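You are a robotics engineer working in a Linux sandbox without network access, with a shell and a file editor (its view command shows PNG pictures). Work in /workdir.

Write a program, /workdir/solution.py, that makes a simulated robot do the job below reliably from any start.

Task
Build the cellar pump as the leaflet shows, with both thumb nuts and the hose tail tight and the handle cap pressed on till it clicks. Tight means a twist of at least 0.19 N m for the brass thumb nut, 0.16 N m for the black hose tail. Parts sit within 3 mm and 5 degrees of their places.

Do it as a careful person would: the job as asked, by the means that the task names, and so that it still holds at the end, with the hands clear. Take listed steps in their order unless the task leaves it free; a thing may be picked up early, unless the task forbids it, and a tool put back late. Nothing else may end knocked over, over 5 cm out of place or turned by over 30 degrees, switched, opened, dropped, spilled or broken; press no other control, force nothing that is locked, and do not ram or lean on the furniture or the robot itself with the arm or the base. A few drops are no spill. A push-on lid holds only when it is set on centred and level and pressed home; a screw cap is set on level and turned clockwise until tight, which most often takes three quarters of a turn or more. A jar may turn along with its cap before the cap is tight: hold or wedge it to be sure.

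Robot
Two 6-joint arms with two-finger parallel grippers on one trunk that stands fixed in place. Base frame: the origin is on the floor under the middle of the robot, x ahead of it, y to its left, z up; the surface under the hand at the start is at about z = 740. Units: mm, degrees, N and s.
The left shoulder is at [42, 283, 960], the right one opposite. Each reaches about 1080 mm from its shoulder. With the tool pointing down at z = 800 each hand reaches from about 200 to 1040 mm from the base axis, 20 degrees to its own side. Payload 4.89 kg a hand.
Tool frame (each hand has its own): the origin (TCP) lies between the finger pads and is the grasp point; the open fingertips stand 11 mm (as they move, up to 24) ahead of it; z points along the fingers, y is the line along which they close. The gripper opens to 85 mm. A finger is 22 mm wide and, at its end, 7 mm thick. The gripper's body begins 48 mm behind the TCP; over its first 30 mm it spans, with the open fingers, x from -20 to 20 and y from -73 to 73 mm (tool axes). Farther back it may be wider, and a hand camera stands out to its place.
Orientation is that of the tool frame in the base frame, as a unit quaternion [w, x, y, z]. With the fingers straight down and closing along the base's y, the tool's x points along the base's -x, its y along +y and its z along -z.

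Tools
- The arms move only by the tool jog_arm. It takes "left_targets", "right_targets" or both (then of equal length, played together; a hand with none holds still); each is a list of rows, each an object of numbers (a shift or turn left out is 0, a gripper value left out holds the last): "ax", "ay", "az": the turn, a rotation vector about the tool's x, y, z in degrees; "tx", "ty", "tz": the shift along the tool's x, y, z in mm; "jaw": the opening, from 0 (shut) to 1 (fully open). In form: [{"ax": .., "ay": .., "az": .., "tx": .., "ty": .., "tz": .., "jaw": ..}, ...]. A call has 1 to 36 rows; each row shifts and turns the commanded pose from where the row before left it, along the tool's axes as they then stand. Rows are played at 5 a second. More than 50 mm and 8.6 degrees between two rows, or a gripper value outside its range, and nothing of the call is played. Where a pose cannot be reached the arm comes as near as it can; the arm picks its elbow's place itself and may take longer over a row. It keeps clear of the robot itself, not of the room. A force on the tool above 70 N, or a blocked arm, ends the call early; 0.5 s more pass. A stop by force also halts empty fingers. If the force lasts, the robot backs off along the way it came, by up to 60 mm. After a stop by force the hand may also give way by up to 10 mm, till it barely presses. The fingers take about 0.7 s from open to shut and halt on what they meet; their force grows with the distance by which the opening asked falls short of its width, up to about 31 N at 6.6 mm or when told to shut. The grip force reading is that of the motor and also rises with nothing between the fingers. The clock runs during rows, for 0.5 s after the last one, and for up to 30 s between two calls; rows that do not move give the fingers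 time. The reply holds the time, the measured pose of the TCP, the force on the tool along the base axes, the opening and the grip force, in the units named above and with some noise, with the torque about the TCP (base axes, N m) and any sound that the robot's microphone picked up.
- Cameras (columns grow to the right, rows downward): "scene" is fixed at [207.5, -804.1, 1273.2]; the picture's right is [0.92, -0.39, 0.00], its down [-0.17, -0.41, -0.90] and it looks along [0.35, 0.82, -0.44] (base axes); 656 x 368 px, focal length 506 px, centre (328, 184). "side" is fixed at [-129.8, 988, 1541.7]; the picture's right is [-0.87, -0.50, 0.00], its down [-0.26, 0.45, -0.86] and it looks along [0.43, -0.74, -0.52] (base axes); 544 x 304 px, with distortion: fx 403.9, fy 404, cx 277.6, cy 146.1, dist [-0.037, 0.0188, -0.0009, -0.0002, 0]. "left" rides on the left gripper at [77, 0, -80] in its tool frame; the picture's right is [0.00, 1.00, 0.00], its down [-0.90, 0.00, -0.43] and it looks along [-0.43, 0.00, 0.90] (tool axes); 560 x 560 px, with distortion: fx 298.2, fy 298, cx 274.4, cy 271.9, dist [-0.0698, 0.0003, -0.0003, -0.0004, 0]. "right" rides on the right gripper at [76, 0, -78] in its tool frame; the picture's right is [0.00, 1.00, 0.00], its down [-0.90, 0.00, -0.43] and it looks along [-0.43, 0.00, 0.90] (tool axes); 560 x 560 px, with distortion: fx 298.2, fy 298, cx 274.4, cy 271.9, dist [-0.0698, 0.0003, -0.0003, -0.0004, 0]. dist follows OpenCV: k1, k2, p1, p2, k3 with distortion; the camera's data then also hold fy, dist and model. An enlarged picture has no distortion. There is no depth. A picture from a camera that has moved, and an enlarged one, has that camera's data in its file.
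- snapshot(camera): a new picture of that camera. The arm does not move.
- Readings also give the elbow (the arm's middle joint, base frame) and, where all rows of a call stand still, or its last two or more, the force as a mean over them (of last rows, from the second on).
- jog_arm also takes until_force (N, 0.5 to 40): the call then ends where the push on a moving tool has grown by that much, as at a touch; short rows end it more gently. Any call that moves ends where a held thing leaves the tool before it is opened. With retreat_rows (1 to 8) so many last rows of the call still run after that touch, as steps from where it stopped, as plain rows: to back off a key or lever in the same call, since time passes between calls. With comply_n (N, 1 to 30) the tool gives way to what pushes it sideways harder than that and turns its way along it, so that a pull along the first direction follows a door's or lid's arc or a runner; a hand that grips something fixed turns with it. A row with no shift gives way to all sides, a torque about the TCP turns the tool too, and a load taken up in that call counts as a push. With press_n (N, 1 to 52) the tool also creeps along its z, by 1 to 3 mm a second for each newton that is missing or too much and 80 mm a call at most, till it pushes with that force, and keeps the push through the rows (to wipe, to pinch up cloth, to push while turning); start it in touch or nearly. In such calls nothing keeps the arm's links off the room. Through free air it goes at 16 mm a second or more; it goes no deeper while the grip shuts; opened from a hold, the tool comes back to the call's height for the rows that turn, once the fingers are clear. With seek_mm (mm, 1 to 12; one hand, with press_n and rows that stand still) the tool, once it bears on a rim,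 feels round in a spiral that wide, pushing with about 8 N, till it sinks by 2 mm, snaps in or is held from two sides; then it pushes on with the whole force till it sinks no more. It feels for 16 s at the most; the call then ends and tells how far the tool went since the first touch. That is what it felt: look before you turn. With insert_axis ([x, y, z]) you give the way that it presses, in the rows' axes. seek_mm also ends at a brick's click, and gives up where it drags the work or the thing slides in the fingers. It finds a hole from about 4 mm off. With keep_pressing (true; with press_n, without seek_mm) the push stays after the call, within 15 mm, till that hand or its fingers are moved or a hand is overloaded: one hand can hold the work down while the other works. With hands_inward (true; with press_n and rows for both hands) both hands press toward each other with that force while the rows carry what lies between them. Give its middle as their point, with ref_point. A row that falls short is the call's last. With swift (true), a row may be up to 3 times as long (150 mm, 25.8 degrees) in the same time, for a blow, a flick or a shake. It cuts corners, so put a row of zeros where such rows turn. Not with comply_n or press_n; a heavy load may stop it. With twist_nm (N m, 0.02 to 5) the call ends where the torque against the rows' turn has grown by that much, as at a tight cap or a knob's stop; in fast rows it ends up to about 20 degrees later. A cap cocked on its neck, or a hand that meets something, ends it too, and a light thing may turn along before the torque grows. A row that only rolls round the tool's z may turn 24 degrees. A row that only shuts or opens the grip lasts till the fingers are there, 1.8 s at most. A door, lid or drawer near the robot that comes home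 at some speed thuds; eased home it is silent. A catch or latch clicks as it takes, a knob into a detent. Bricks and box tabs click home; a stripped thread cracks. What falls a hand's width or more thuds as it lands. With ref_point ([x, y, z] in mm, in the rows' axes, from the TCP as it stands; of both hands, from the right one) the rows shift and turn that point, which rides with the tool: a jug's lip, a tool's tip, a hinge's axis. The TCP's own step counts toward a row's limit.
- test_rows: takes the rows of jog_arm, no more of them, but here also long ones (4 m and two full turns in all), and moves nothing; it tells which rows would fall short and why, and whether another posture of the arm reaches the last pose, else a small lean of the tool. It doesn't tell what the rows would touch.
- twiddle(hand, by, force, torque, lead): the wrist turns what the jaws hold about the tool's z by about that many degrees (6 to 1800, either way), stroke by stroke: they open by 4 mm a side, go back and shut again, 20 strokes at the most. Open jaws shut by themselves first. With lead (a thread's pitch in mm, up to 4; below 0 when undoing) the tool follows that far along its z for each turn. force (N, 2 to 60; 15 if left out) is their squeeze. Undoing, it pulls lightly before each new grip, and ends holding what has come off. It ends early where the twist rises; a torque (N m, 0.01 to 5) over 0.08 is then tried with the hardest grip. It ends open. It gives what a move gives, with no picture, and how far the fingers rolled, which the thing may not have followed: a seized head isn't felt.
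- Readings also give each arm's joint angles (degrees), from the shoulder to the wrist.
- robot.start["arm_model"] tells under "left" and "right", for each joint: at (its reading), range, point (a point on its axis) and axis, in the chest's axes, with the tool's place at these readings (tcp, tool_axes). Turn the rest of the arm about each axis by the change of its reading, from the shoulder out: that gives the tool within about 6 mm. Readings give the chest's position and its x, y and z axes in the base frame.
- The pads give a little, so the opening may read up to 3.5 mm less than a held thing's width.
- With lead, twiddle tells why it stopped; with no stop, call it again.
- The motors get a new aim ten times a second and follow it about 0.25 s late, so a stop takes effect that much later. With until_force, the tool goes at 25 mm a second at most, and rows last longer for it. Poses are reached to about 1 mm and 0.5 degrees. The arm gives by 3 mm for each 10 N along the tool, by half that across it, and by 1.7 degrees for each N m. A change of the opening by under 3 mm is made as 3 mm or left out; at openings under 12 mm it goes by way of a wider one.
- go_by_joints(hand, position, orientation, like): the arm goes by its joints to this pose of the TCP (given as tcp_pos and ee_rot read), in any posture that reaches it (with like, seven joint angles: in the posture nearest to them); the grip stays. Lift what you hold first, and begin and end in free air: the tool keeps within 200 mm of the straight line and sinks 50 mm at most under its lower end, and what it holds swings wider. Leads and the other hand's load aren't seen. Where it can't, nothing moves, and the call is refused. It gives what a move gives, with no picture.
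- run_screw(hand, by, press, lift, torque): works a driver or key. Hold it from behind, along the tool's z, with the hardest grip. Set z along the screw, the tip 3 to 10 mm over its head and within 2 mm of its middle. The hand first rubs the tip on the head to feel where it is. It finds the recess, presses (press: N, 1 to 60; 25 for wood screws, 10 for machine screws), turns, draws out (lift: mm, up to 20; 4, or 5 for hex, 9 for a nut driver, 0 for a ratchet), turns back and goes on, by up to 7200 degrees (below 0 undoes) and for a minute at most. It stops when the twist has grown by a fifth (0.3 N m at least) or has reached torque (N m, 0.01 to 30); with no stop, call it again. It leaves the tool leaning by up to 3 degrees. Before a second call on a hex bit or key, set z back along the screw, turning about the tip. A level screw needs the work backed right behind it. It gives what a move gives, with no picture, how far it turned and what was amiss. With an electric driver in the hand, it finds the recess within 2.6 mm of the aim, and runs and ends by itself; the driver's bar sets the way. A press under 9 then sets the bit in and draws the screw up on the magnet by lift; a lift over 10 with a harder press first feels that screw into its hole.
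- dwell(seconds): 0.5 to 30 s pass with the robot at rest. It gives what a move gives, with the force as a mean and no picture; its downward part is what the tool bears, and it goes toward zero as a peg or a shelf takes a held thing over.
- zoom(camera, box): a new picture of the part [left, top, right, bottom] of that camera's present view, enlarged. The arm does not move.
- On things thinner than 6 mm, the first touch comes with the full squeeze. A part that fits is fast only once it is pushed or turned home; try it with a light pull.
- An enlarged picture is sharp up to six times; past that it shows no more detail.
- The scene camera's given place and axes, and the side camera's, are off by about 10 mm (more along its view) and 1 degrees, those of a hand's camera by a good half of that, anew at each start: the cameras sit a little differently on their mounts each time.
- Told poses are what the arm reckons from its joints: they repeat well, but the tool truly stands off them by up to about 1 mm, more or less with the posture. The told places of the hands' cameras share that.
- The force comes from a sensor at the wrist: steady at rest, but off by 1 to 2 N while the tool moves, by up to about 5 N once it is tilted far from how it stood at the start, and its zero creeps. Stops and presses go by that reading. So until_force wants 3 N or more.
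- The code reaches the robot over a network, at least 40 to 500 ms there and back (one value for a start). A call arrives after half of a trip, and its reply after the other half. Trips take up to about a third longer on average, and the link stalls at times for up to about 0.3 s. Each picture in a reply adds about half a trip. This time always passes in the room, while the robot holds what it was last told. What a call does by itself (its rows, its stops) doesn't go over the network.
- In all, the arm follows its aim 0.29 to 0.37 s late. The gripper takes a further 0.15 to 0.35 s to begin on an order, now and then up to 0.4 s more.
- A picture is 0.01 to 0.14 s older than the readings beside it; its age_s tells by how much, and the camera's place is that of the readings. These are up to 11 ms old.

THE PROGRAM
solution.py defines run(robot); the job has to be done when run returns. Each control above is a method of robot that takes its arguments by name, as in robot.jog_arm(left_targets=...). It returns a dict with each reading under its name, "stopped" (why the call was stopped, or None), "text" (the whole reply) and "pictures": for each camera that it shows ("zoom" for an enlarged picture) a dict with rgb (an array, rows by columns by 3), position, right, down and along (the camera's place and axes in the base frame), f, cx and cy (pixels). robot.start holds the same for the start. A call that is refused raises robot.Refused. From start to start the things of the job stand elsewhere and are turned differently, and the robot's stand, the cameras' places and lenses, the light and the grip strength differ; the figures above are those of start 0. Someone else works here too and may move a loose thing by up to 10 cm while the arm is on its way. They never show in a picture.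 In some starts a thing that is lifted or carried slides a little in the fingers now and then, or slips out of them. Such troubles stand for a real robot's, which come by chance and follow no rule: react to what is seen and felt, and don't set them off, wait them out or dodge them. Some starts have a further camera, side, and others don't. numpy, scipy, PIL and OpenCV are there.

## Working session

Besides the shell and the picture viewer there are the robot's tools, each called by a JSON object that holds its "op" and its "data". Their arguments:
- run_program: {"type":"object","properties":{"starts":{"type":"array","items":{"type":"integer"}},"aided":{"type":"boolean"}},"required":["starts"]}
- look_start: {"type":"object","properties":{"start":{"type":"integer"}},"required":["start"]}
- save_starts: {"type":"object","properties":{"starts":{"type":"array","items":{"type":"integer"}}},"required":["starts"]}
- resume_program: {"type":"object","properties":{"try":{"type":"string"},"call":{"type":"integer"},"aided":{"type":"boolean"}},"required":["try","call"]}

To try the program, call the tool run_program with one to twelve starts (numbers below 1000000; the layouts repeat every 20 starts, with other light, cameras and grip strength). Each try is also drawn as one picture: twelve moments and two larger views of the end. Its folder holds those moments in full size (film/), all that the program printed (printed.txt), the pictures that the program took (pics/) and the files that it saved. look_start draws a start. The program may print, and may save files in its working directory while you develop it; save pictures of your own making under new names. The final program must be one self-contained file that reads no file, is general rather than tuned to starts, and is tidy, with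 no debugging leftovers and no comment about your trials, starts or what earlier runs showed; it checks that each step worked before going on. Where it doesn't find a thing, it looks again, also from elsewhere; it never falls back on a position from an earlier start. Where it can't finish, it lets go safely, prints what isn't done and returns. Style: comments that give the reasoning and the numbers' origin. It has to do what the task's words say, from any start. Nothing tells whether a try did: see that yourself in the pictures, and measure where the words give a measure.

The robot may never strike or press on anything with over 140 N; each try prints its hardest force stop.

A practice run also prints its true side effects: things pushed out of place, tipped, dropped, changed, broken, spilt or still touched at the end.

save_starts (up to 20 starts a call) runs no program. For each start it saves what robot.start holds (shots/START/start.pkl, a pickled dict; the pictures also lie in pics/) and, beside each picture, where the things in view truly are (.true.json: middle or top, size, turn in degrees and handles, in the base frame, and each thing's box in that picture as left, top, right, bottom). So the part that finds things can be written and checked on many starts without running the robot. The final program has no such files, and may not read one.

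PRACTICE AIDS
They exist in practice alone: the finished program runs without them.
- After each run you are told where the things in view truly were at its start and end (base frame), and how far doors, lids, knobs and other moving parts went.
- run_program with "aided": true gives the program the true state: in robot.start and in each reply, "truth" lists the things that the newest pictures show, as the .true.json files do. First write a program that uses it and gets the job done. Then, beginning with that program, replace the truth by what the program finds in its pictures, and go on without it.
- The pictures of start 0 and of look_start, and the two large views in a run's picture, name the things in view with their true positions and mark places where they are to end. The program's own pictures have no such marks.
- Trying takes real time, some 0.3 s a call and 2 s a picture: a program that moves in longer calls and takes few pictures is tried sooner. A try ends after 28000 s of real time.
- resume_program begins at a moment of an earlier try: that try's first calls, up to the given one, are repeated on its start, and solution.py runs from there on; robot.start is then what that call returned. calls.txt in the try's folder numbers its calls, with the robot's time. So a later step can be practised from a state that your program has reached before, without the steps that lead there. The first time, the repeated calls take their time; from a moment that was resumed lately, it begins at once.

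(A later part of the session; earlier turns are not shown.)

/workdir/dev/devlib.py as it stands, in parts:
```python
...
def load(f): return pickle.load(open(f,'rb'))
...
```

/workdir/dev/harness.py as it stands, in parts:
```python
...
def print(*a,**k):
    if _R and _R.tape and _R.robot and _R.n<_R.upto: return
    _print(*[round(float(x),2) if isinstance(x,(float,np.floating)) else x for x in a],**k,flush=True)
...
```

```bash
cd /workdir/dev; cat p5_bench.py p6_find.py
```

```text
# ------------------------------------------------------------------ the leaflet's steps


class Piece:
    """One step of the leaflet: a part, where it belongs, how it is held for that, and where it is."""

    def __init__(self, part, seat, entry, tip, width, guide=None, spins=range(0, 360, 15), twist=None, pitch=None):
        self.part, self.name = part, part.name
        self.seat = shift(*seat)  # its place in the foot's frame
        self.entry = entry  # how far above that it first meets the pump
        self.tip, self.width = tip, width  # the fingertips' height on it, and its width there
        self.guide = guide  # the piece that guides it, if that is not the foot
        self.spins = spins  # the ways round in which the fingers may take it
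        self.twist, self.pitch = twist, pitch  # if it is screwed on: N m that make it tight, mm a turn
        self.rest = None  # its pose while no hand has it
        self.hand = self.grasp = None  # the hand that has it, and its pose in that tool's frame
        self.fitted = False

    @property
    def pose(self):
        return self.hand.tool @ self.grasp if self.hand else self.rest

    @property
    def shape(self):
        return SQUEEZED_SEAL if self.hand and self.part is SEAL else self.part

    def points(self):
        return place(self.pose, self.shape.skin)


def leaflet():
    """Steps 2 to 11; the foot of step 1 stands ready. Each seat is the top of what carries it."""
    strainer = Piece(STRAINER, (0, 0, 10), 25, 5, 58)
    casing = Piece(CASING, (0, 0, 30), 48, 5, 72, spins=(48, 132, 228, 312))
    shaft = Piece(SHAFT, (0, 0, 14), 20, 46, 6)
    impeller = Piece(IMPELLER, (0, 0, 34), 46, 24, 19.8, shaft)
    seal = Piece(SEAL, (0, 0, 49), 31, 4, 59, casing)
    motor = Piece(MOTOR, (0, 0, 57), 23, 54, 55.8)
    nuts = [Piece(NUT, (x, 0, 63), 15, 5, 25.6, twist=0.19, pitch=1.0) for x in (-STUD, STUD)]
    poppet = Piece(POPPET, (0, -OUTLET, 62), 12, 17.5, 9.8, casing)
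    tail = Piece(TAIL, (0, -OUTLET, 58), 33, 36, 21.6, casing, twist=0.16, pitch=2.0)
    cap = Piece(CAP, (0, 0, 137), 9, 18, 8, motor, spins=(0, 180))
    return [strainer, casing, shaft, impeller, seal, motor, *nuts, poppet, tail, cap]


# ------------------------------------------------------------------ moving about the bench


class Bench:
    """Knows where everything is, and moves the hands clear of it."""

    def __init__(self, robot):
        self.robot = robot
        self.hands = [Hand(robot, 'right'), Hand(robot, 'left')]
        self.pieces = leaflet()
        self.foot = None

    def other(self, hand):
        return self.hands[hand is self.hands[0]]

    def held(self, hand):
        return next((piece for piece in self.pieces if piece.hand is hand), None)

    def standing(self, skip=()):
        """The pieces that have been found and are in no hand."""
        return [piece for piece in self.pieces
                if piece.rest is not None and not piece.hand and piece not in skip]

    def room(self, points, skip=(), most=30.0):
        """The least distance from these points to anything on the bench."""
        local = place(inv(self.foot), points)
        least = min(most, distance(BENCH, local).min())
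        low = local[:, 2] < 30 + most
        if low.any():
            least = min(least, distance(FIXTURES, local[low]).min())
        for part, T in [(FOOT, self.foot)] + [(piece.part, piece.rest) for piece in self.standing(skip)]:
            near = norm(points - place(T, part.middle), axis=1) < part.radius + least
            if near.any():
                least = min(least, distance(part.solids, place(inv(T), points[near])).min())
        return float(least)

    def way(self, hand, goal):
        """The lowest way to the goal that keeps 15 mm from everything, or as much as its ends do.
        Loose parts may have been moved, so it crosses the bench above the tallest of them."""
        piece, start = self.held(hand), hand.tool
        points = gripper_skin(round(hand.gap))
        if piece:
            points = np.vstack([points, place(piece.grasp, piece.shape.skin)])
        ends = [(T[:3, 3], self.room(place(T, points))) for T in (start, goal)]
        floor = 12 + max([self.foot[2, 3]] + [other.points()[:, 2].max() for other in self.standing()
                                              if not other.fitted])

        def free(T):
            at, swept = T[:3, 3], place(T, points)
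            if swept[:, 2].min() < floor and min(norm((at - end)[:2]) for end, _ in ends) > 30:
                return False
            return self.room(swept, most=16) >= min(15, *(room - 1 + 0.2 * norm(at - end) for end, room in ends))

        low, top = sorted((start[2, 3], goal[2, 3]))
        for height in (low, *np.arange(low + 20, top, 30), *(top + np.arange(0, 240, 30))):
            stops = [shift(z=height - T[2, 3]) @ T for T in (start, goal) if height > T[2, 3] + 1] + [goal]
            at, joints = start, hand.joints
            for stop in stops:
                line = hand.line(at, joints, stop)
                if line is None:
                    break
                a, b, joints = line
                count = 1 + int(norm((b - a)[:3]) / 15 + norm((b - a)[3:]) / 10)
                if not all(free(tool_at(*a + (b - a) * u)) for u in np.arange(1, count + 1) / count):
                    break
                at = stop
            else:
                return stops
        return None

    def move(self, hand, goal):
        stops = self.way(hand, goal)
        if stops is None and self.way(hand, self.parking(hand)):
            self.move(hand, self.parking(hand))
            stops = self.way(hand, goal)
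        if stops is None:
            raise Trouble(f'there is no free way for the {hand.side} hand')
        for stop in stops:
            hand.go(stop)

    def parking(self, hand):
        return tool_at(520, self.foot[1, 3] + hand.sign * 520, self.foot[2, 3] + 280)

    def park(self, hand):
        if norm(hand.tool - self.parking(hand)) > 3:
            self.move(hand, self.parking(hand))

    def travel(self, hand, goal):
        """Takes one hand to a pose, with the other out of its way."""
        self.park(self.other(hand))
        self.move(hand, goal)

    # ---- measuring

    def screens(self, skip=()):
        """Everything but the foot that may hide a thing, as (solids, pose)."""
        return ([(piece.shape.solids, piece.pose) for piece in self.pieces
                 if piece.pose is not None and piece not in skip]
                + [(fingers(round(hand.gap)), hand.tool) for hand in self.hands]
                + [(FIXTURES[1:], self.foot)])

    def measure(self, piece, at, views, reach=3.0, trust=(3.0, 4.0)):
        """Fits a piece near a pose. Gives its pose and how well the best view bears that out."""
        screens = self.screens([piece]) + [(FOOT.solids, self.foot)]
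        T, support = fit(piece.shape.solids, at, views, reach, trust, screens)
        if piece.part.period is None:
            T = shift(*T[:3, 3] - at[:3, 3]) @ about(at[:3, 3], swing(at[:3, 2], T[:3, 2])) @ at
        log('  measure', piece.name, (inv(self.foot) @ T)[:3, 3], rotvec(inv(self.foot) @ swing(UP, T[:3, 2]) @ self.foot)[:2], wrap(heading(T[:3, 0]) - heading(self.foot[:3, 0])), np.array(support))
        return T, max(support)

    def calibrate(self, hand):
        """Finds how the camera truly sits on the hand, from the foot seen in six postures."""
        seen = []
        middle = np.array([0, 0, 25.0])
        for away, lean_x, lean_y, yaw in ((330, 0, 0, 0), (230, 0, 0, 0), (240, 0, -28, 0),
                                          (240, -28 * hand.sign, 0, 0), (230, 0, 0, -75), (230, 0, 0, 75)):
            self.travel(hand, hand.camera_over(place(self.foot, middle), away, lean_x, lean_y, yaw))
            view = hand.look(place(self.foot, FOOT.skin), 15)
            own = [(fingers(round(hand.gap)), hand.tool)]
            T, _ = fit(FOOT.solids, self.foot, [view], 6.0, (8.0, 2.0), own)
            T, (support,) = fit(FOOT.solids, T, [view], 1.5, (8.0, 2.0), own)
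            log('calibrate', hand.side, T[:3, 3], rotvec(T), support)
            if support > 0.45:
                seen.append((view.told, inv(view.camera) @ T))
        if len(seen) < 4:
            raise Trouble('the foot was not seen well enough')

        def unpack(x):
            return shift(*x[:3]) @ turn(*x[3:6]), shift(*x[6:9]) @ self.foot @ turn(*x[9:])

        def misfit(x, felt):
            # The arm's own errors are about 0.3 mm and 0.1 degrees, the mount's 5 mm and 0.5.
            correction, foot = unpack(x)
            poses = [told @ correction @ relative for told, relative in seen]
            return np.concatenate([np.r_[(place(T, middle) - place(foot, middle)) / 0.3,
                                         rotvec(T @ inv(foot)) / 0.1] for T in poses]
                                  + [x[:3] / 5, x[3:6] / 0.5, (foot[2, 3] - np.array(felt)) / 0.05])

        def solve(*felt):
            best = least_squares(misfit, np.zeros(12), loss='soft_l1', f_scale=2.0, args=(felt,))
            hand.correction, self.foot = unpack(best.x)
            log('  correction', best.x[:6], 'foot', self.foot[:3, 3], rotvec(self.foot), 'cost', best.cost)

        # The pictures leave the height open by 2 mm; a light touch on the foot's bush settles it.
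        solve()
        touch = tool_at(*place(self.foot, UP * (BUSH_TOP + tip_depth(0))), yaw=heading(self.foot[:3, 0]))
        hand.jaws(0)
        self.travel(hand, shift(z=8) @ touch)
        if not hand.feel(shift(z=-6) @ touch, 4, 0.7):
            raise Trouble('the foot was not felt where it was seen')
        log('  touch', hand.tool[:3, 3], hand.force)
        solve(hand.tool[2, 3] - tip_depth(0) - BUSH_TOP)
        self.move(hand, shift(z=90) @ touch)
        hand.jaws(85)

    def pump(self, skip=()):
        """The pump as built so far, in the foot's frame."""
        return FOOT.solids + [Placed(piece.part.solids, inv(self.foot) @ piece.rest)
                              for piece in self.standing(skip) if piece.fitted]

    def watch(self, hand, points):
        """Brings the other hand to where its camera sees these points from the side, as near to
        square to this hand's view as the pump and the fingers allow. Gives the hands that see."""
        helper, middle = self.other(hand), points.mean(0)
        own, bones = heading(hand.eye() - middle), hand.bones(hand.joints)
        solids = [Placed(self.pump(), self.foot), Placed(fingers(round(hand.gap)), hand.tool)]
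        choices = []
        for side in helper.sign * np.arange(50, 151, 20):
            lean = 30 * unit(np.cross(UP, turn(z=side)[:3, 0]))
            goal = helper.camera_over(middle, 330, *lean[:2], side - 180, 30)
            joints = helper.reach(goal)
            if joints is not None and norm(helper.bones(joints)[:, None] - bones, axis=2).min() > 150:
                shown = 1 - hidden(solids, points, helper.eye(goal)).mean()
                choices.append((shown * (0.3 + abs(np.sin(np.radians(side - own)))), side, goal))
        for _, _, goal in sorted(choices, key=lambda choice: choice[:2], reverse=True):
            if self.way(helper, goal):
                log('  watch', [(round(c[0], 2), int(c[1])) for c in choices], own)
                self.move(helper, goal)
                return [hand, helper]
        return [hand]

    def survey(self, hands, piece):
        """Pictures of the pump and of a piece at it. No two arms agree to better than a millimetre,
        so each camera is then shifted till it has the foot where it is known to stand. Gives the
        views and the shift of the first."""
        corners = place(self.foot, [(x, y, z) for x in (-80, 80) for y in (-45, 45) for z in (0, 40)])
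        screens = self.screens([other for other in self.pieces if other.fitted and other is not piece])
        views, shifts = [], []
        for hand in hands:
            view = hand.look(np.vstack([piece.points(), corners]), 3)
            T, (support,) = fit(self.pump([piece]), self.foot, [view], 2.0, (1.5, 0.25), screens)
            log('  survey', hand.side, (inv(self.foot) @ T)[:3, 3], rotvec(inv(self.foot) @ T), support)
            shifts.append(self.foot @ inv(T))
            view.camera = shifts[-1] @ view.camera
            views.append(view)
        return views, shifts[0]
# ------------------------------------------------------------------ finding the parts


class Finder(Bench):
    """Finds the foot and the loose parts in pictures from the hands."""

    def overview(self, x, y):
        """Four pictures of the bench, from both hands high over either side of this place."""
        play({hand: hand.glide([shift(z=max(0, TABLE + 250 - hand.tool[2, 3])) @ hand.tool,
                                tool_at(x, y + 240 * hand.sign, TABLE + 380)]) for hand in self.hands})
        return [hand.picture([left, 20, left + 310, 330]) for hand in self.hands for left in (20, 230)]

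    def find_foot(self, views):
        spots = np.array([(x, y, TABLE + BOARD) for x in range(400, 921, 40) for y in range(-320, 321, 40)])
        sketches = [Sketch(view, view.on_plane(view.size / 2, TABLE)) for view in views]
        best = 0.35, None
        for _, T in search(FOOT, sketches, spots, lambda spot: [shift(*spot) @ turn(z=a) for a in range(0, 180, 10)], 2):
            for sketch in sketches:
                if sketch.view.shows(place(T, FOOT.skin)).all():
                    fitted, (support,) = fit(FOOT.solids, T, [sketch.view], 6.0, (10.0, (1, 1, 8)))
                    ends = [fitted, fitted @ turn(z=180)]
                    arrows = [sketch.area('yellow', place(end, ARROW), 10) for end in ends]
                    log('  foot', fitted[:3, 3], rotvec(fitted), support, arrows)
                    if support > best[0] and max(arrows) > 20 + 2 * min(arrows):
                        best = support, ends[int(np.argmax(arrows))]
        return best[1]

    def resting(self, part, spot, anyhow):
        """The poses in which a part may rest at a spot: as laid out, or fallen anyhow."""
        x, y, _ = local = place(inv(self.foot), spot)
        spins = np.arange(0, part.period or 1, 10)
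        turns = [turn(z=spin) for spin in spins]
        # Near the board's edge a part may lean outward, with one side on the bench.
        outward = local - np.clip(local, [-310, -80, -99], [310, 160, 99])
        if 0 < norm(outward) < 90:
            turns += [turn(*tilt * unit(np.cross(UP, outward))) @ each for tilt in (11, 22) for each in turns]
        if part is TAIL or anyhow:
            turns += [turn(y=180) @ turn(z=spin) for spin in spins]
            turns += [turn(z=way) @ turn(y=tilt) @ turn(z=spin) for way in range(0, 360, 15)
                      for tilt in (72, 90, 108) for spin in range(0, part.period or 1, 60)]
        few = part.skin[::len(part.skin) // 80 + 1]
        blocks = [block for block in FIXTURES if block.distance(local * [1, 1, 0]) < part.radius
                  and not (part is SHAFT and block is SHAFT_BLOCK)] or FIXTURES[:1]
        poses = []
        for each in turns:
            T = shift(x, y) @ each @ shift(*-part.middle)
            points = place(T, few)
            poses.append(self.foot @ shift(z=(ground(points, blocks[:1] if part not in (SEAL,) else blocks) - points[:, 2]).max()) @ T)
        return poses

    def sounds_right(self, piece, T):
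        """Whether a piece could be at this pose: not within the bench or another thing, nor aloft."""
        points = place(T, piece.part.skin)
        taken = [Placed(other.part.solids, other.rest) for other in self.standing([piece])]
        return (distance(taken + [Placed(FOOT.solids, self.foot)], points) < 0).mean() < 0.15

    def find(self, piece, sketches, near=None, anyhow=False):
        """Seeks a loose piece, all over the bench or within 140 mm of a point. Gives the share of
        its edges that the pictures bear out, and its pose."""
        part = piece.part
        spots = place(self.foot, [(x, y, 0) for x in range(-560, 561, 40) for y in range(-305, 220, 40)])
        if near is not None:
            spots = spots[norm((spots - near)[:, :2], axis=1) < 140]
        others = [(other.part, other.rest) for other in self.standing([piece])] + [(FOOT, self.foot)]
        for other, T in others:
            if other.colour == part.colour or part is NUT:
                spots = spots[distance(other.solids, place(inv(T), spots)) > max(0, part.radius - 28)]
        best = 0.0, None
        for mark, T in search(part, sketches, spots, lambda spot: self.resting(part, spot, anyhow)):
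            if mark < 0.12 or not self.sounds_right(piece, T):
                continue
            views = [sketch.view for sketch in sketches if sketch.view.shows(place(T, part.skin)).mean() > 0.9]
            T, support = self.measure(piece, T, views, 4.0, (5.0, 8.0))
            log('    mark', mark)
            best = max(best, (support * mark, T), key=lambda each: each[0])
        return best
```

```bash
cd /workdir/dev; cat p7_job.py y_test.py harness.py build.py devlib.py; cat old/y_nuts.py; cat /tmp/d.py
```

```text
# ------------------------------------------------------------------ screwing by hand


class Screwing:
    """A hand that turns a piece on its thread, stroke by stroke, as the motor beside it leaves
    the fingers only 40 degrees either way from broadside."""

    STROKE = 80.0

    def __init__(self, hand, piece, grip_point, broadside):
        self.hand, self.piece = hand, piece
        self.point = np.array(grip_point, float)  # the TCP's place, on the thread's axis
        self.first = broadside + self.STROKE / 2  # the tool's yaw where a stroke begins
        self.idle = []  # the twist sensor's readings while nothing is being turned
        self.turned = 0.0

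    def pose(self, done, lower=0.0):
        return tool_at(*self.point - UP * lower, yaw=self.first - done)

    @property
    def done(self):
        return wrap(self.first - posture(self.hand.tool)[5])

    def centre(self):
        """Shifts the axis to where the fingers feel no push from the side."""
        across = self.hand.tool[:3, 1]
        self.point += across * (self.hand.force @ across) * GIVE[1] * 0.8

    def regrip(self):
        hand = self.hand
        back = [self.pose(done) for done in np.linspace(self.done, 0, 6)[1:]]
        hand.jog([{'jaw': (self.piece.width + 7) / 85}, *hand.rows_through(back), STILL, {'jaw': 0.0}, STILL, STILL])
        self.centre()
        self.idle.append(hand.torque[2])

    def turn_by(self, most, step, limit):
        """Turns clockwise by `most` degrees or to the stroke's end, or till the twist has grown
        by `limit`. Gives the twist that it then holds."""
        if self.done > self.STROKE - 4 or not self.idle:
            self.regrip()
        start, sink = self.done, self.piece.pitch / 360
        most = min(most, self.STROKE - start)
        poses = [self.pose(start + by, by * sink) for by in np.linspace(0, most, int(np.ceil(most / step)) + 1)[1:]]
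        reply = self.hand.jog(self.hand.rows_through(poses) + [STILL] * 3, twist_nm=limit)
        self.turned += self.done - start
        self.point[2] -= (self.done - start) * sink
        self.centre()
        twist = self.hand.torque[2] - np.median(self.idle[-7:])
        log('  turned', self.turned, self.done, 'twist', twist, self.hand.force, self.hand.gap, self.hand.tool[2, 3])
        return limit if reply['stopped'] else twist

    def run_down(self, most):
        """Turns briskly till `most` degrees are done in all, or till it begins to bind."""
        while self.turned < most - 3:
            if self.turn_by(most - self.turned, 10, 0.12) > 0.07:
                return True
        return False

    def tighten(self, twist):
        """Goes on in steps of 5 degrees till two readings running show that much twist."""
        enough = 0
        for _ in range(150):
            enough = enough + 1 if self.turn_by(2 if enough else 5, 2.5, twist + 0.2) >= twist else 0
            if enough == 2:
                return True
        return False


# ------------------------------------------------------------------ the job


class Job(Finder):

    # ---- picking up

    def grips(self, piece):
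        """The ways to take a piece as it stands: (merit, tool pose in its frame, its width there).
        One that stands is taken along its axis, one that lies across its lower end."""
        if angle(piece.pose[:3, 2], UP) < 50:
            return self.grips_along(piece)
        height, width, deepest = CROSS_GRIPS[piece.part]
        down = place(inv(piece.pose), piece.pose[:3, 3] - UP)
        found = []
        for lean in (0, -15, 15):
            for depth in deepest * np.array([1, 0.7, 0.4]):
                for yaw in (0, 180):
                    grip = (shift(z=height) @ turn(z=heading(down)) @ turn(y=90 + lean) @ turn(z=yaw)
                            @ shift(z=depth - tip_depth(width)))
                    found.append((4 * depth / deepest - abs(lean) / 5 + 2 * (yaw > 0), grip, width))
        return found

    def grips_along(self, piece):
        return [(-1.5 * higher, tool_at(0, 0, piece.tip + higher + tip_depth(piece.width), yaw=spin), piece.width)
                for spin in piece.spins for higher in (0, 2, 4)]

    def mounting_pose(self, hand, piece, grasp):
        """The tool's pose that puts the piece on its seat, turned as suits the hand best, and its merit."""
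        best = -np.inf, None
        seat = self.foot @ piece.seat
        points = gripper_skin(round(min(85, piece.width + 8)))
        pump = [Placed(self.pump(), self.foot)]
        mouth = place(shift(z=piece.entry + 6) @ seat, piece.part.skin[::20] * [1, 1, 0])
        for spin in np.arange(0, 360, piece.part.period or 15):
            goal = seat @ turn(z=spin) @ inv(grasp)
            merit = min(self.room(place(shift(z=3) @ goal, points), [piece]), 12) - abs(posture(goal)[5]) / 60
            if merit > best[0] and hand.reach(goal) is not None:
                merit -= 6 * hidden(pump, mouth, hand.eye(shift(z=piece.entry + 6) @ goal)).mean()
                best = max(best, (merit, goal), key=lambda choice: choice[0])
        return best

    def choose_grip(self, piece):
        """The hand and grip with the most room, of those that the arms can reach."""
        choices = []
        for merit, grip, width in self.grips(piece):
            goal = piece.pose @ grip
            points = gripper_skin(round(min(85, width + 16)))
            # The open fingers end higher up than those that have shut on it.
            room = min(self.room(place(goal, gripper_skin(round(width))), [piece], 6) + 1,
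                       *(self.room(place(goal @ shift(z=-back), points), [piece], 7) for back in (0, 15, 30, 50)))
            for hand in self.hands:
                side = hand.sign * (goal[1, 3] - self.foot[1, 3])
                if room > 1 and side > -170:
                    choices.append((merit + 2 * room - abs(posture(goal)[5]) / 60 + 3 * np.tanh(side / 100),
                                    hand, grip, width))
        for merit, hand, grip, width in sorted(choices, key=lambda choice: -choice[0]):
            goal = piece.pose @ grip
            if (all(hand.reach(goal @ shift(z=-back)) is not None for back in (0, 60))
                    and (piece.part.period is None or self.mounting_pose(hand, piece, inv(grip))[0] > 1)):
                log('  grip', hand.side, posture(goal), 'merit', merit, 'of', len(choices))
                return hand, grip, width
        raise Trouble(f'there is no room to grip the {piece.name}')

    def close_on(self, hand, piece, grip, width):
        """From just behind the grip: looks, comes down round the piece, looks again and shuts."""
        back = -(inv(piece.pose @ grip) @ hand.tool)[2, 3]
        hand.jaws(min(85, width + 16))
        at, views = piece.pose, []
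        for last in (False, True):
            views.append(hand.look(place(at, piece.part.skin)))
            at, support = self.measure(piece, at, views)
            if angle(at[:3, 2], UP) < 3:
                at = about(place(at, piece.part.middle), swing(at[:3, 2], UP)) @ at
            if not last:
                hand.go(at @ grip @ shift(z=-back))
                if hand.feel(at @ grip, 6):
                    raise Trouble('touched')
        hand.settle(at @ grip)
        hand.jaws(SEAL_SQUEEZE if piece.part is SEAL else 0)
        log('  closed', hand.gap, hand.force)
        grasp = inv(hand.tool) @ at
        if piece.part.period is None and abs(grasp[2, 2]) > 0.7:
            grasp = grasp @ turn(z=heading(inv(grasp)[:3, 1]) - 90)
        # The fingers draw it into the middle between them.
        piece.hand, piece.grasp = hand, shift(y=-place(grasp, UP * grip[2, 3] * 0)[1]) @ grasp

    def approach(self, piece, grip):
        """The tool's pose from which the open fingers, 15 mm short of the piece, come to the grip."""
        short = 15 + tip_depth(0) - place(inv(grip), piece.part.skin)[:, 2].min()
        return piece.pose @ grip @ shift(z=-max(35, short))

    def pick(self, piece):
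        hand, grip, width = self.choose_grip(piece)
        self.travel(hand, self.approach(piece, grip))
        self.close_on(hand, piece, grip, width)
        hand.go(shift(z=45) @ hand.aim, 0.5)
        log('  lifted', hand.gap, hand.force, piece.grasp[:3, 3])

    def hand_over(self, piece):
        """Passes a piece that is held across to the other hand, which takes it along its axis.
        The two tools meet in a V over the free front of the bench."""
        giver, taker = piece.hand, self.other(piece.hand)
        wrist, axis = -UP, piece.grasp[:3, 2]
        half = angle(wrist, axis) / 2
        meeting = [self.foot[0, 3] - 110, self.foot[1, 3], self.foot[2, 3] + 230]
        frame = np.eye(4)
        frame[:3, :3] = Rotation.align_vectors(
            [place(turn(x=-giver.sign * half), UP), place(turn(x=giver.sign * half), UP)], [wrist, axis])[0].as_matrix()
        self.travel(giver, shift(*meeting) @ frame)
        own = [Placed(fingers(round(giver.gap)) + WRIST, giver.tool)]
        points = gripper_skin(round(min(85, piece.width + 16)))
        choices = []
        for merit, grip, width in self.grips_along(piece):
            goal = piece.pose @ grip
            if taker.reach(goal) is not None:
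                room = distance(own, place(goal, points)).min()
                across = abs(goal[:3, 0] @ giver.tool[:3, 1])
                choices.append((merit + 2 * min(room, 7) + 3 * across - abs(posture(goal)[5]) / 60, room, grip))
        _, room, grip = max(choices, key=lambda choice: choice[0])
        log('  hand over', posture(giver.tool), posture(piece.pose @ grip), room)
        ready = self.approach(piece, grip)
        taker.jaws(min(85, piece.width + 16))
        self.move(taker, ready @ shift(z=-80))
        taker.go(ready)
        self.close_on(taker, piece, grip, piece.width)
        giver.jaws(giver.gap + 20)
        taker.go(taker.aim @ shift(z=-50), 0.5)
        giver.go(giver.aim @ shift(z=-80))

    # ---- putting on

    def align(self, piece, hands):
        """Brings the piece over its seat; gives the tool's pose when it is home."""
        hand, above = piece.hand, shift(z=piece.entry + 6)
        for _ in range(4):
            views, offset = self.survey(hands, piece)
            held, support = self.measure(piece, offset @ piece.pose, views, 2.5, (1.5, 1.5))
            piece.grasp = inv(offset @ hand.tool) @ held
            seat = self.foot @ piece.seat
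            if piece.guide:
                guide, support = self.measure(piece.guide, piece.guide.rest, views, 1.5, (0.7, 0.7))
                mouth = piece.seat[:3, 3] - piece.guide.seat[:3, 3]
                mouth[2] = min(mouth[2] + piece.entry, piece.guide.part.height)
                seat[:2, 3] = place(guide, mouth)[:2]
            level = swing(held[:3, 2], UP) @ held
            spin = wrap(heading(seat[:3, 0]) - heading(level[:3, 0]), piece.part.period) if piece.part.period else 0
            goal = turn(z=spin) @ level
            goal[:3, 3] = seat[:3, 3]
            home = inv(offset) @ goal @ inv(piece.grasp)
            off = (above @ goal)[:3, 3] - held[:3, 3]
            log('  off', off, spin, angle(held[:3, 2], UP), 'grasp', piece.grasp[:3, 3], piece.grasp[:3, 2])
            hand.settle(above @ home, 0.45)
            if norm(off[:2]) < 1 and abs(spin) < 1:
                break
        return home

    def lower(self, piece, home):
        """Lowers the piece till it bears; gives how far it then is above its seat."""
        hand = piece.hand
        if not hand.feel(shift(z=max(piece.entry - 5, 2)) @ home, 5, 1.0):
            hand.feel(shift(z=-5) @ home, 6, 2.0)
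        log('  lowered', hand.tool[:3, 3] - home[:3, 3], hand.force, hand.torque)
        return hand.tool[2, 3] - home[2, 3]

    def bring(self, piece):
        hand = piece.hand
        _, home = self.mounting_pose(hand, piece, piece.grasp)
        self.travel(hand, shift(z=piece.entry + 8) @ home)
        return self.watch(hand, piece.points()[piece.shape.skin[:, 2] < 15])

    def release(self, piece, hands):
        hand, piece.rest = piece.hand, piece.pose
        hand.jaws(min(85, piece.width + 10))
        piece.hand = None
        hand.go(shift(z=piece.part.height - piece.tip + 25) @ hand.aim, 0.5)
        views, _ = self.survey(hands, piece)
        piece.rest, support = self.measure(piece, piece.rest, views)
        piece.fitted = True


def run(robot):
    pass
NAMES={'strainer ring':'slotted strainer ring','casing':'yellow pump casing','shaft':'white ceramic shaft','impeller':'red impeller','sealing ring':'blue sealing ring','motor':'pump motor','thumb nut':'brass thumb nut','valve poppet':'green valve poppet','hose tail':'black hose tail','handle cap':'yellow handle cap'}
def things(r):
    t=r['truth']; return t['things'] if isinstance(t,dict) else t
def truth_setup(job,robot):
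    th=list(things(robot.start))
    f=[t for t in th if t['name']=='pump foot'][0]; job.foot=shift(*f['centre'][:2],f['foot_top_z'][0])@turn(z=f['yaw'])
    for p in job.pieces:
        t=[t for t in th if t['name']==NAMES[p.name]][0]; th.remove(t)
        p.rest=shift(*t['centre'])@turn(z=t['yaw'])@shift(0,23.5*(p.part is CASING),-t['size'][2]/2)
        if p.part is TAIL: p.rest=shift(638,-237,769)@turn(z=185)@turn(y=104)@shift(0,0,-29.5)
def show(robot,name):
    for t in things(robot.last):
        if t['name']==NAMES.get(name,name) and t['centre'][2]>770: print('   truth',{k:v for k,v in t.items() if k not in('box','size')})
def run(robot):
    job=Job(robot); t0=_time.time()
    for x in (570,760):
        play({h:h.glide([tool_at(x,240*h.sign,1130)]) for h in job.hands})
        log('at',robot.last['t'],[posture(h.tool) for h in job.hands],_time.time()-t0)
        for h in job.hands:
            for b in [(0,0,320,320),(240,0,560,320)]+[(u,v,u+200,v+200) for u in (0,180,360) for v in ((0,150) if x==570 else (60,))]:
                robot.zoom(camera=h.side,box=list(b))
        log('pics',robot.last['t'],_time.time()-t0)
    truth_setup(job,robot)
    for cam in ('scene','side'):
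        if cam in robot.start['pictures']:
            v=View(robot.start['pictures'][cam]); u=v.pixels(place(job.foot,[0,0,60.]))
            r=robot.zoom(camera=cam,box=[int(u[0]-60),int(u[1]-60),int(u[0]+60),int(u[1]+60)]); p=r['pictures']['zoom']; log(cam,p['rgb'].shape,p['f'])
    log('end',robot.last['t'],_time.time()-t0,t0%10000)


# ==== DEV HARNESS (not part of the final program)
import pickle as _pk, os as _os, time as _time
np.set_printoptions(precision=2, suppress=True, linewidth=170)
def _pack(r):
    r=dict(r); r['pictures']={k:{**p,'rgb':cv2.imencode('.png',np.ascontiguousarray(p['rgb']),[cv2.IMWRITE_PNG_COMPRESSION,1])[1]} for k,p in r.get('pictures',{}).items()}; return r
def _unpack(r):
    r=dict(r); r['pictures']={k:{**p,'rgb':cv2.imdecode(p['rgb'],1)} for k,p in r.get('pictures',{}).items()}; return r
def _tape(path,most=10**9):
    out=[]
    with open(path,'rb') as f:
        while len(out)<most:
            try: out.append(_pk.load(f))
            except EOFError: break
    return out
class _End(BaseException): pass
class _Rec:
    def __init__(s, robot, replay=None, upto=0, state=None):
        s.robot=robot; s.n=0; s.upto=upto; s.tape=_tape(replay) if replay and upto else None; s.state=state
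        s.Refused=robot.Refused if robot else type('Refused',(Exception,),{})
        s.start=_unpack(_tape(replay,1)[0][2]) if replay else robot.start
        s.f=open('tape.pkl','wb') if robot else None; s.last=s.start; s.log('start',{},s.start)
        if state:
            s.n=state['n']
            for _ in range(s.n): s.log('skip',{},{})
    def log(s,name,kw,r):
        if s.f: _pk.dump((name,kw,_pack(r)),s.f); s.f.flush()
    def __getattr__(s,name):
        def call(**kw):
            s.n+=1
            if s.tape and s.n<=s.upto:
                if s.n>=len(s.tape): raise _End('end of tape')
                n2,kw2,r=s.tape[s.n]; r=_unpack(r); kw=kw2
                if n2!=name: raise _End(f'replay diverged at {s.n}: {name} vs {n2}')
                if 'refused' in r: raise s.Refused(r['refused'])
            elif s.robot is None: raise _End('end of replay')
            else:
                try: r=getattr(s.robot,name)(**kw)
                except s.Refused as e:
                    s.log(name,kw,{'refused':str(e)}); print(f'   [{s.n}] {name} REFUSED',e); raise
            s.log(name,kw,r); s.last=r
            extra=[l for l in r['text'].split('\n') if not l.startswith(('t:','left','right','chest','taken','truth')) and 'of its own' not in l and 'changed by as much as was asked' not in l]
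            if extra: print(f'   [{s.n}] {name}',' | '.join(extra)[:300])
            return r
        return call
_R=None
_print=print
def print(*a,**k):
    if _R and _R.tape and _R.robot and _R.n<_R.upto: return
    _print(*[round(float(x),2) if isinstance(x,(float,np.floating)) else x for x in a],**k,flush=True)
def log(*a): print(f'#{_R.n if _R else 0}',*a)
def _plain(o): return {k:v for k,v in vars(o).items() if isinstance(v,(np.ndarray,bool,int,float,type(None))) and k in KEEP}
KEEP=('tool','aim','joints','gap','force','torque','correction','grasp','rest','fitted','foot','table')
def checkpoint(job,label):
    st=dict(n=_R.n,label=label,job=_plain(job),hands=[_plain(h) for h in job.hands],pieces=[(_plain(p),job.hands.index(p.hand) if p.hand else None) for p in job.pieces])
    if _R.robot: _pk.dump(st,open(f'ck_{label}.pkl','wb'))
    print('#### checkpoint',label,'call',_R.n,'cpu',_time.process_time())
def restore(job):
    st=_R.state
    if not st: return None
    vars(job).update(st['job'])
    for p,(d,k) in zip(job.pieces,st['pieces']): vars(p).update(d); p.hand=None if k is None else job.hands[k]
    for h,d in zip(job.hands,st['hands']): vars(h).update(d)
    return st['label']
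_run=run
def run(robot):
    global _R
    _R=_Rec(robot,REPLAY,UPTO,_pk.load(open(STATE,'rb')) if STATE else None); t0=_time.process_time()
    try: _run(_R)
    finally: print('cpu',_time.process_time()-t0)
"""build.py : dev solution.py with the harness; build.py resume RUN LABEL : from a checkpoint; build.py replay RUN UPTO [CKRUN LABEL]; build.py final : the clean program"""
import sys,glob,re,os,pickle
def source(extra=True):
    fs=['/workdir/dev/head.py']+sorted(glob.glob('/workdir/dev/p[0-9]*.py'))+(sorted(glob.glob('/workdir/dev/y_*.py')) if extra else [])
    return '\n\n\n'.join(open(f).read().strip('\n') for f in fs)+'\n'
def rundir(r): return sorted(glob.glob(f'/workdir/runs/{r}*'),key=len)[0]
def dev(a):
    tape=state=None; upto=0
    if a: tape=rundir(a[1])+'/tape.pkl'
    if a and a[0]=='resume': state=rundir(a[1])+f'/ck_{a[2]}.pkl'
    if a and a[0]=='replay':
        upto=int(a[2])
        if len(a)>3: state=rundir(a[3])+f'/ck_{a[4]}.pkl'
    if state and a[0]=='resume': print('resume at',os.path.basename(rundir(a[1])),'call',pickle.load(open(state,'rb'))['n'])
    return source()+f'\nREPLAY,UPTO,STATE={tape!r},{upto},{state!r}\n'+open('/workdir/dev/harness.py').read()
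if __name__=='__main__':
    a=sys.argv[1:]
    if a==['final']:
        s=source(False); s=re.sub(r'^ *(log|checkpoint)\(.*\n','',s,flags=re.M)
    else: s=dev(a)
    compile(s,'solution.py','exec'); open('/workdir/solution.py','w').write(s); print(len(s.split('\n')),'lines')
# dev only: load the program's parts and helpers for drawing
import pickle,sys,glob,time
sys.path.insert(0,'/workdir/dev')
from mont import mont
for f in ['/workdir/dev/head.py']+sorted(glob.glob('/workdir/dev/p[0-9]*.py')): exec(compile(open(f).read(),f,'exec'))
np.set_printoptions(precision=2,suppress=True,linewidth=170)
def load(f): return pickle.load(open(f,'rb'))
def draw(v,items,gamma=0.7,screens=()):
    a=(255*(v.rgb[:,:,::-1]/255.)**gamma).astype(np.uint8)
    for k,(solids,T) in enumerate(items):
        p,t=v.seen_edges(solids,T,max(.4,6/v.scale(T[:3,3])),screens)
        for u in v.pixels(place(T,p)): cv2.circle(a,(int(round(u[0]*4)),int(round(u[1]*4))),3,[(255,0,255),(0,255,0),(0,0,255)][k%3],-1,cv2.LINE_AA,2)
    return a
def tape(run):
    out=[]
    with open(sorted(glob.glob(f'/workdir/runs/{run}*/tape.pkl'),key=len)[0],'rb') as f:
        while True:
            try: out.append(pickle.load(f))
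            except EOFError: return out
def pic(t,n):
    p=dict(list(t[n][2]['pictures'].values())[0]); p['rgb']=cv2.imdecode(p['rgb'],1); return p
def bgr(t,n,g=0.75):
    a=(255*(pic(t,n)['rgb'][:,:,::-1]/255.)**g).astype(np.uint8); cv2.putText(a,str(n),(5,25),0,.8,(0,0,255),2); return a
def toolof(r,side):
    w,*v=r[side+'_ee_rot']; T=shift(*r[side+'_tcp_pos']); T[:3,:3]=Rotation.from_quat([*v,w]).as_matrix(); return T
def offline(args,hook=None):
    """replay a tape offline with the current code: offline(['replay','008','100'])"""
    import build
    g={'__name__':'sol'}; exec(compile(build.dev(args),'sol','exec'),g)
    if hook: hook(g)
    try: g['run'](None)
    except g['_End'] as e: print('END',e)
    return g
def jobat(run,label):
    """the job as it stood at a checkpoint"""
    t=tape(run); st=load(glob.glob(f'/workdir/runs/{run}*/ck_{label}.pkl')[0])
    class R: pass
    r=R(); r.start=dict(t[0][2]); r.start['pictures']={k:{**p,'rgb':cv2.imdecode(p['rgb'],1)} for k,p in r.start['pictures'].items()}
    job=Job(r); vars(job).update(st['job'])
    for p,(d,k) in zip(job.pieces,st['pieces']): vars(p).update(d); p.hand=None if k is None else job.hands[k]
    for h,d in zip(job.hands,st['hands']): vars(h).update(d)
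    return job,t
def log(*a): print(*a)
def checkpoint(*a): pass
NAMES={'strainer ring':'slotted strainer ring','casing':'yellow pump casing','shaft':'white ceramic shaft','impeller':'red impeller','sealing ring':'blue sealing ring','motor':'pump motor','thumb nut':'brass thumb nut','valve poppet':'green valve poppet','hose tail':'black hose tail','handle cap':'yellow handle cap'}
def things(r):
    t=r['truth']; return t['things'] if isinstance(t,dict) else t
def truth_setup(job,robot):
    th=list(things(robot.start))
    f=[t for t in th if t['name']=='pump foot'][0]; job.foot=shift(*f['centre'][:2],f['foot_top_z'][0])@turn(z=f['yaw'])
    for p in job.pieces:
        t=[t for t in th if t['name']==NAMES[p.name]][0]; th.remove(t)
        p.rest=shift(*t['centre'])@turn(z=t['yaw'])@shift(0,23.5*(p.part is CASING),-t['size'][2]/2)
        if p.part is TAIL: p.rest=shift(638,-237,769)@turn(z=185)@turn(y=104)@shift(0,0,-29.5)
def show(robot,name):
    for t in things(robot.last):
        if t['name']==NAMES.get(name,name) and t['centre'][2]>770: print('   truth',{k:v for k,v in t.items() if k not in('box','size')})
def showall(robot):
    for n in ('thumb nut','motor','casing'): show(robot,n)
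def start_thread(job,piece):
    hand=piece.hand
    hands=job.bring(piece)
    out=job.foot@piece.seat; mid=heading(job.foot[:3,3]-out[:3,3])
    hand.go(about(piece.pose[:3,3],turn(z=mid+40-posture(hand.tool)[5]))@hand.aim)
    home=job.align(piece,hands)
    left=job.lower(piece,home); log('left',left)
    return Screwing(hand,piece,[*piece.pose[:2,3],hand.tool[2,3]],mid),hands
def letgo(job,sc):
    p=sc.piece; p.rest=job.foot@p.seat; sc.hand.jaws(p.width+8); p.hand=None; p.fitted=True
    sc.hand.go(sc.pose(40)); sc.hand.go(shift(z=30)@sc.pose(40))
def again(job,sc):
    job.travel(sc.hand,shift(z=30)@sc.pose(40)); sc.hand.feel(sc.pose(40),6); sc.regrip()
def run(robot):
    job=Job(robot); truth_setup(job,robot); restore(job)
    n1,n2=job.pieces[6:8]
    a,hands=start_thread(job,n1); a.run_down(2160); letgo(job,a); showall(robot)
    job.pick(n2)
    b,hands=start_thread(job,n2); b.run_down(4000); showall(robot); b.tighten(0.26); showall(robot); letgo(job,b)
    again(job,a); a.run_down(4000); a.tighten(0.26); showall(robot); letgo(job,a)
    again(job,b); b.tighten(0.26); showall(robot); letgo(job,b)
    checkpoint(job,'nuts')
    again(job,b); b.tighten(0.7); showall(robot); letgo(job,b)
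exec(open('/workdir/dev/devlib.py').read()); exec(open('/workdir/dev/y_test.py').read())
V=len(sys.argv)>2
def log(*a):
    if V: print(*[round(float(x),2) if isinstance(x,(float,np.floating)) else x for x in a])
ims=[]
for k in map(int,sys.argv[1].split(',')):
    t=tape(f'015_start{k}')
    class R: pass
    r=R(); r.start=dict(t[0][2]); r.start['pictures']={c:{**p,'rgb':cv2.imdecode(p['rgb'],1)} for c,p in r.start['pictures'].items()}
    job=Job(r)
    for h in job.hands: h.read(t[1][2])
    th=things(r.start); f=[x for x in th if x['name']=='pump foot'][0]; true=shift(*f['centre'][:2],752)@turn(z=-90)
    views=[View(pic(t,n)) for n in (2,3,10,11)]
    t0=time.process_time(); foot=job.find_foot(views); print('==',k,'foot',None if foot is None else ((foot[:3,3]-true[:3,3]),rotvec(foot@inv(true))),round(time.process_time()-t0,1))
    job.foot=true
    for a,b in ((1,0),(2,3)):   # stand-in for the calibration
        T,s=fit(FOOT.solids,true,[views[a]],8,(8,.3)); T,s=fit(FOOT.solids,T,[views[a]],2,(8,.3))
        d=shift(*true[:3,3]-T[:3,3])
        for v in (views[a],views[b]): v.camera=d@v.camera
    sk=[Sketch(v,v.on_plane(v.size/2,TABLE)) for v in views]
    out=[]
    for p in sorted(job.pieces,key=lambda p:-p.part.area):
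        t0=time.process_time(); s,T=job.find(p,sk); p.rest=T
        if T is None: out.append(f'{p.name[:6]} NONE'); continue
        c=place(T,p.part.middle+[0,-23.5*(p.part is CASING),0]); x=min([x for x in th if x['name']==NAMES[p.name]],key=lambda x:norm(x['centre']-c))
        e=norm(x['centre']-c); out.append(f"{p.name[:6]} {s:.2f} e{e:.0f}{'!!!' if e>10 else ''} t{angle(T[:3,2],UP):.0f}/{x['tilt']} {time.process_time()-t0:.1f}s")
    print(' | '.join(out))
    ims+=[draw(v,[(p.part.solids,p.rest) for p in job.standing()],1) for v in views]
mont(ims[:8],4,size=480)
```

```bash
cd /workdir; ls start0/pics shots/0 shots/0/pics runs/015_start0 runs/011_start4 pics | head -80; cat dev/mont.py; python3 -c "
import json;d=json.load(open('shots/0/pics/000_scene.true.json'));
th=d['things'] if isinstance(d,dict) else d
for t in th: print(t)
"
```

```text
pics:

runs/011_start4:
calls.txt
ck_0.pkl
ck_1.pkl
ck_2.pkl
ck_3.pkl
ck_4.pkl
ck_5.pkl
ck_cal.pkl
ck_nut.pkl
film.png
printed.txt
solution.py
tape.pkl

runs/015_start0:
calls.txt
film
film.png
pics
printed.txt
solution.py
tape.pkl

shots/0:
pics
start.pkl

shots/0/pics:
000_left.json
000_left.png
000_left.true.json
000_right.json
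000_right.png
000_right.true.json
000_scene.json
000_scene.png
000_scene.true.json
000_side.json
000_side.png
000_side.true.json

start0/pics:
000_left.json
000_left.png
000_right.json
000_right.png
000_scene.json
000_scene.png
000_side.json
000_side.png
import sys,cv2,numpy as np
def mont(files,cols,out='/tmp/v.png',size=None,flip=False,label=True):
    ims=[]
    for f in files:
        a=cv2.imread(f) if isinstance(f,str) else f
        if flip: a=a[::-1,::-1].copy()
        if size: a=cv2.resize(a,(size,int(size*a.shape[0]/a.shape[1])),interpolation=cv2.INTER_AREA if size<a.shape[1] else cv2.INTER_CUBIC)
        if label and isinstance(f,str): cv2.putText(a,'/'.join(f.split('/')[-1:])[:-4],(3,14),0,0.5,(0,255,255),1)
        ims.append(a)
    h=max(a.shape[0] for a in ims); w=max(a.shape[1] for a in ims)
    rows=(len(ims)+cols-1)//cols
    M=np.zeros((rows*h,cols*w,3),np.uint8)
    for i,a in enumerate(ims): M[i//cols*h:i//cols*h+a.shape[0],i%cols*w:i%cols*w+a.shape[1]]=a
    cv2.imwrite(out,M)
if __name__=='__main__':
    out,cols,size,flip=sys.argv[1],int(sys.argv[2]),int(sys.argv[3]),int(sys.argv[4])
    mont(sys.argv[5:],cols,out,size or None,flip)
{'name': 'slotted strainer ring', 'centre': [471.0, 187.0, 762.0], 'size': [58.0, 58.0, 20.0], 'yaw': -179.0, 'tilt': 0, 'foot_top_z': [752.0, 772.0], 'box': [238, 184, 265, 203]}
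{'name': 'yellow pump casing', 'centre': [634.0, 310.0, 774.0], 'size': [156.0, 119.0, 44.0], 'yaw': 156.0, 'tilt': 0, 'foot_top_z': [752.0, 796.0], 'box': [267, 141, 330, 175]}
{'name': 'white ceramic shaft', 'centre': [495.0, -145.0, 785.0], 'size': [6.0, 6.0, 66.0], 'yaw': -90.0, 'tilt': 0, 'foot_top_z': [752.0, 818.0], 'box': [319, 242, 323, 264]}
{'name': 'red impeller', 'centre': [580.0, -155.0, 773.0], 'size': [47.0, 45.0, 43.0], 'yaw': -90.0, 'tilt': 0, 'foot_top_z': [752.0, 795.0], 'box': [355, 243, 381, 275]}
{'name': 'blue sealing ring', 'centre': [693.0, 155.0, 765.0], 'size': [59.0, 59.0, 8.0], 'yaw': -90.0, 'tilt': 0, 'foot_top_z': [761.0, 769.0], 'box': [335, 173, 360, 186]}
{'name': 'pump motor', 'centre': [737.0, -294.0, 796.0], 'size': [156.0, 68.0, 88.0], 'yaw': 172.0, 'tilt': 0, 'foot_top_z': [752.0, 840.0], 'box': [449, 235, 535, 302]}
{'name': 'green valve poppet', 'centre': [399.0, -223.0, 754.0], 'size': [21.0, 21.0, 29.0], 'yaw': 175.0, 'tilt': 0, 'foot_top_z': [740.0, 769.0], 'box': [277, 308, 291, 327]}
{'name': 'brass thumb nut', 'centre': [662.0, 6.0, 760.0], 'size': [26.0, 26.0, 16.0], 'yaw': 21.0, 'tilt': 0, 'foot_top_z': [752.0, 768.0], 'box': [359, 206, 372, 218]}
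{'name': 'brass thumb nut', 'centre': [603.0, -215.0, 760.0], 'size': [26.0, 26.0, 16.0], 'yaw': 173.0, 'tilt': 0, 'foot_top_z': [752.0, 768.0], 'box': [390, 270, 406, 285]}
{'name': 'black hose tail', 'centre': [489.0, -302.0, 769.0], 'size': [40.0, 40.0, 59.0], 'yaw': -154.0, 'tilt': 104, 'foot_top_z': [743.0, 796.0], 'box': [343, 301, 384, 346]}
{'name': 'yellow handle cap', 'centre': [695.0, -110.0, 774.0], 'size': [58.0, 58.0, 44.0], 'yaw': -90.0, 'tilt': 0, 'foot_top_z': [752.0, 796.0], 'box': [394, 218, 425, 248]}
{'name': 'pump foot', 'centre': [560.0, 5.0, 791.0], 'size': [164.0, 100.0, 78.0], 'yaw': -90.0, 'tilt': 0, 'foot_top_z': [752.0, 830.0], 'box': [292, 178, 350, 248]}
{'name': 'pump work board', 'centre': [600.0, 5.0, 759.0], 'size': [700.0, 320.0, 38.0], 'yaw': -90.0, 'tilt': 0, 'foot_top_z': [740.0, 778.0], 'box': [220, 152, 525, 368]}
{'name': 'pump leaflet', 'centre': [872.0, 5.0, 873.0], 'size': [420.0, 193.0, 265.0], 'yaw': -90.0, 'tilt': 0, 'foot_top_z': [740.0, 1005.0], 'box': [366, 70, 566, 260]}
```

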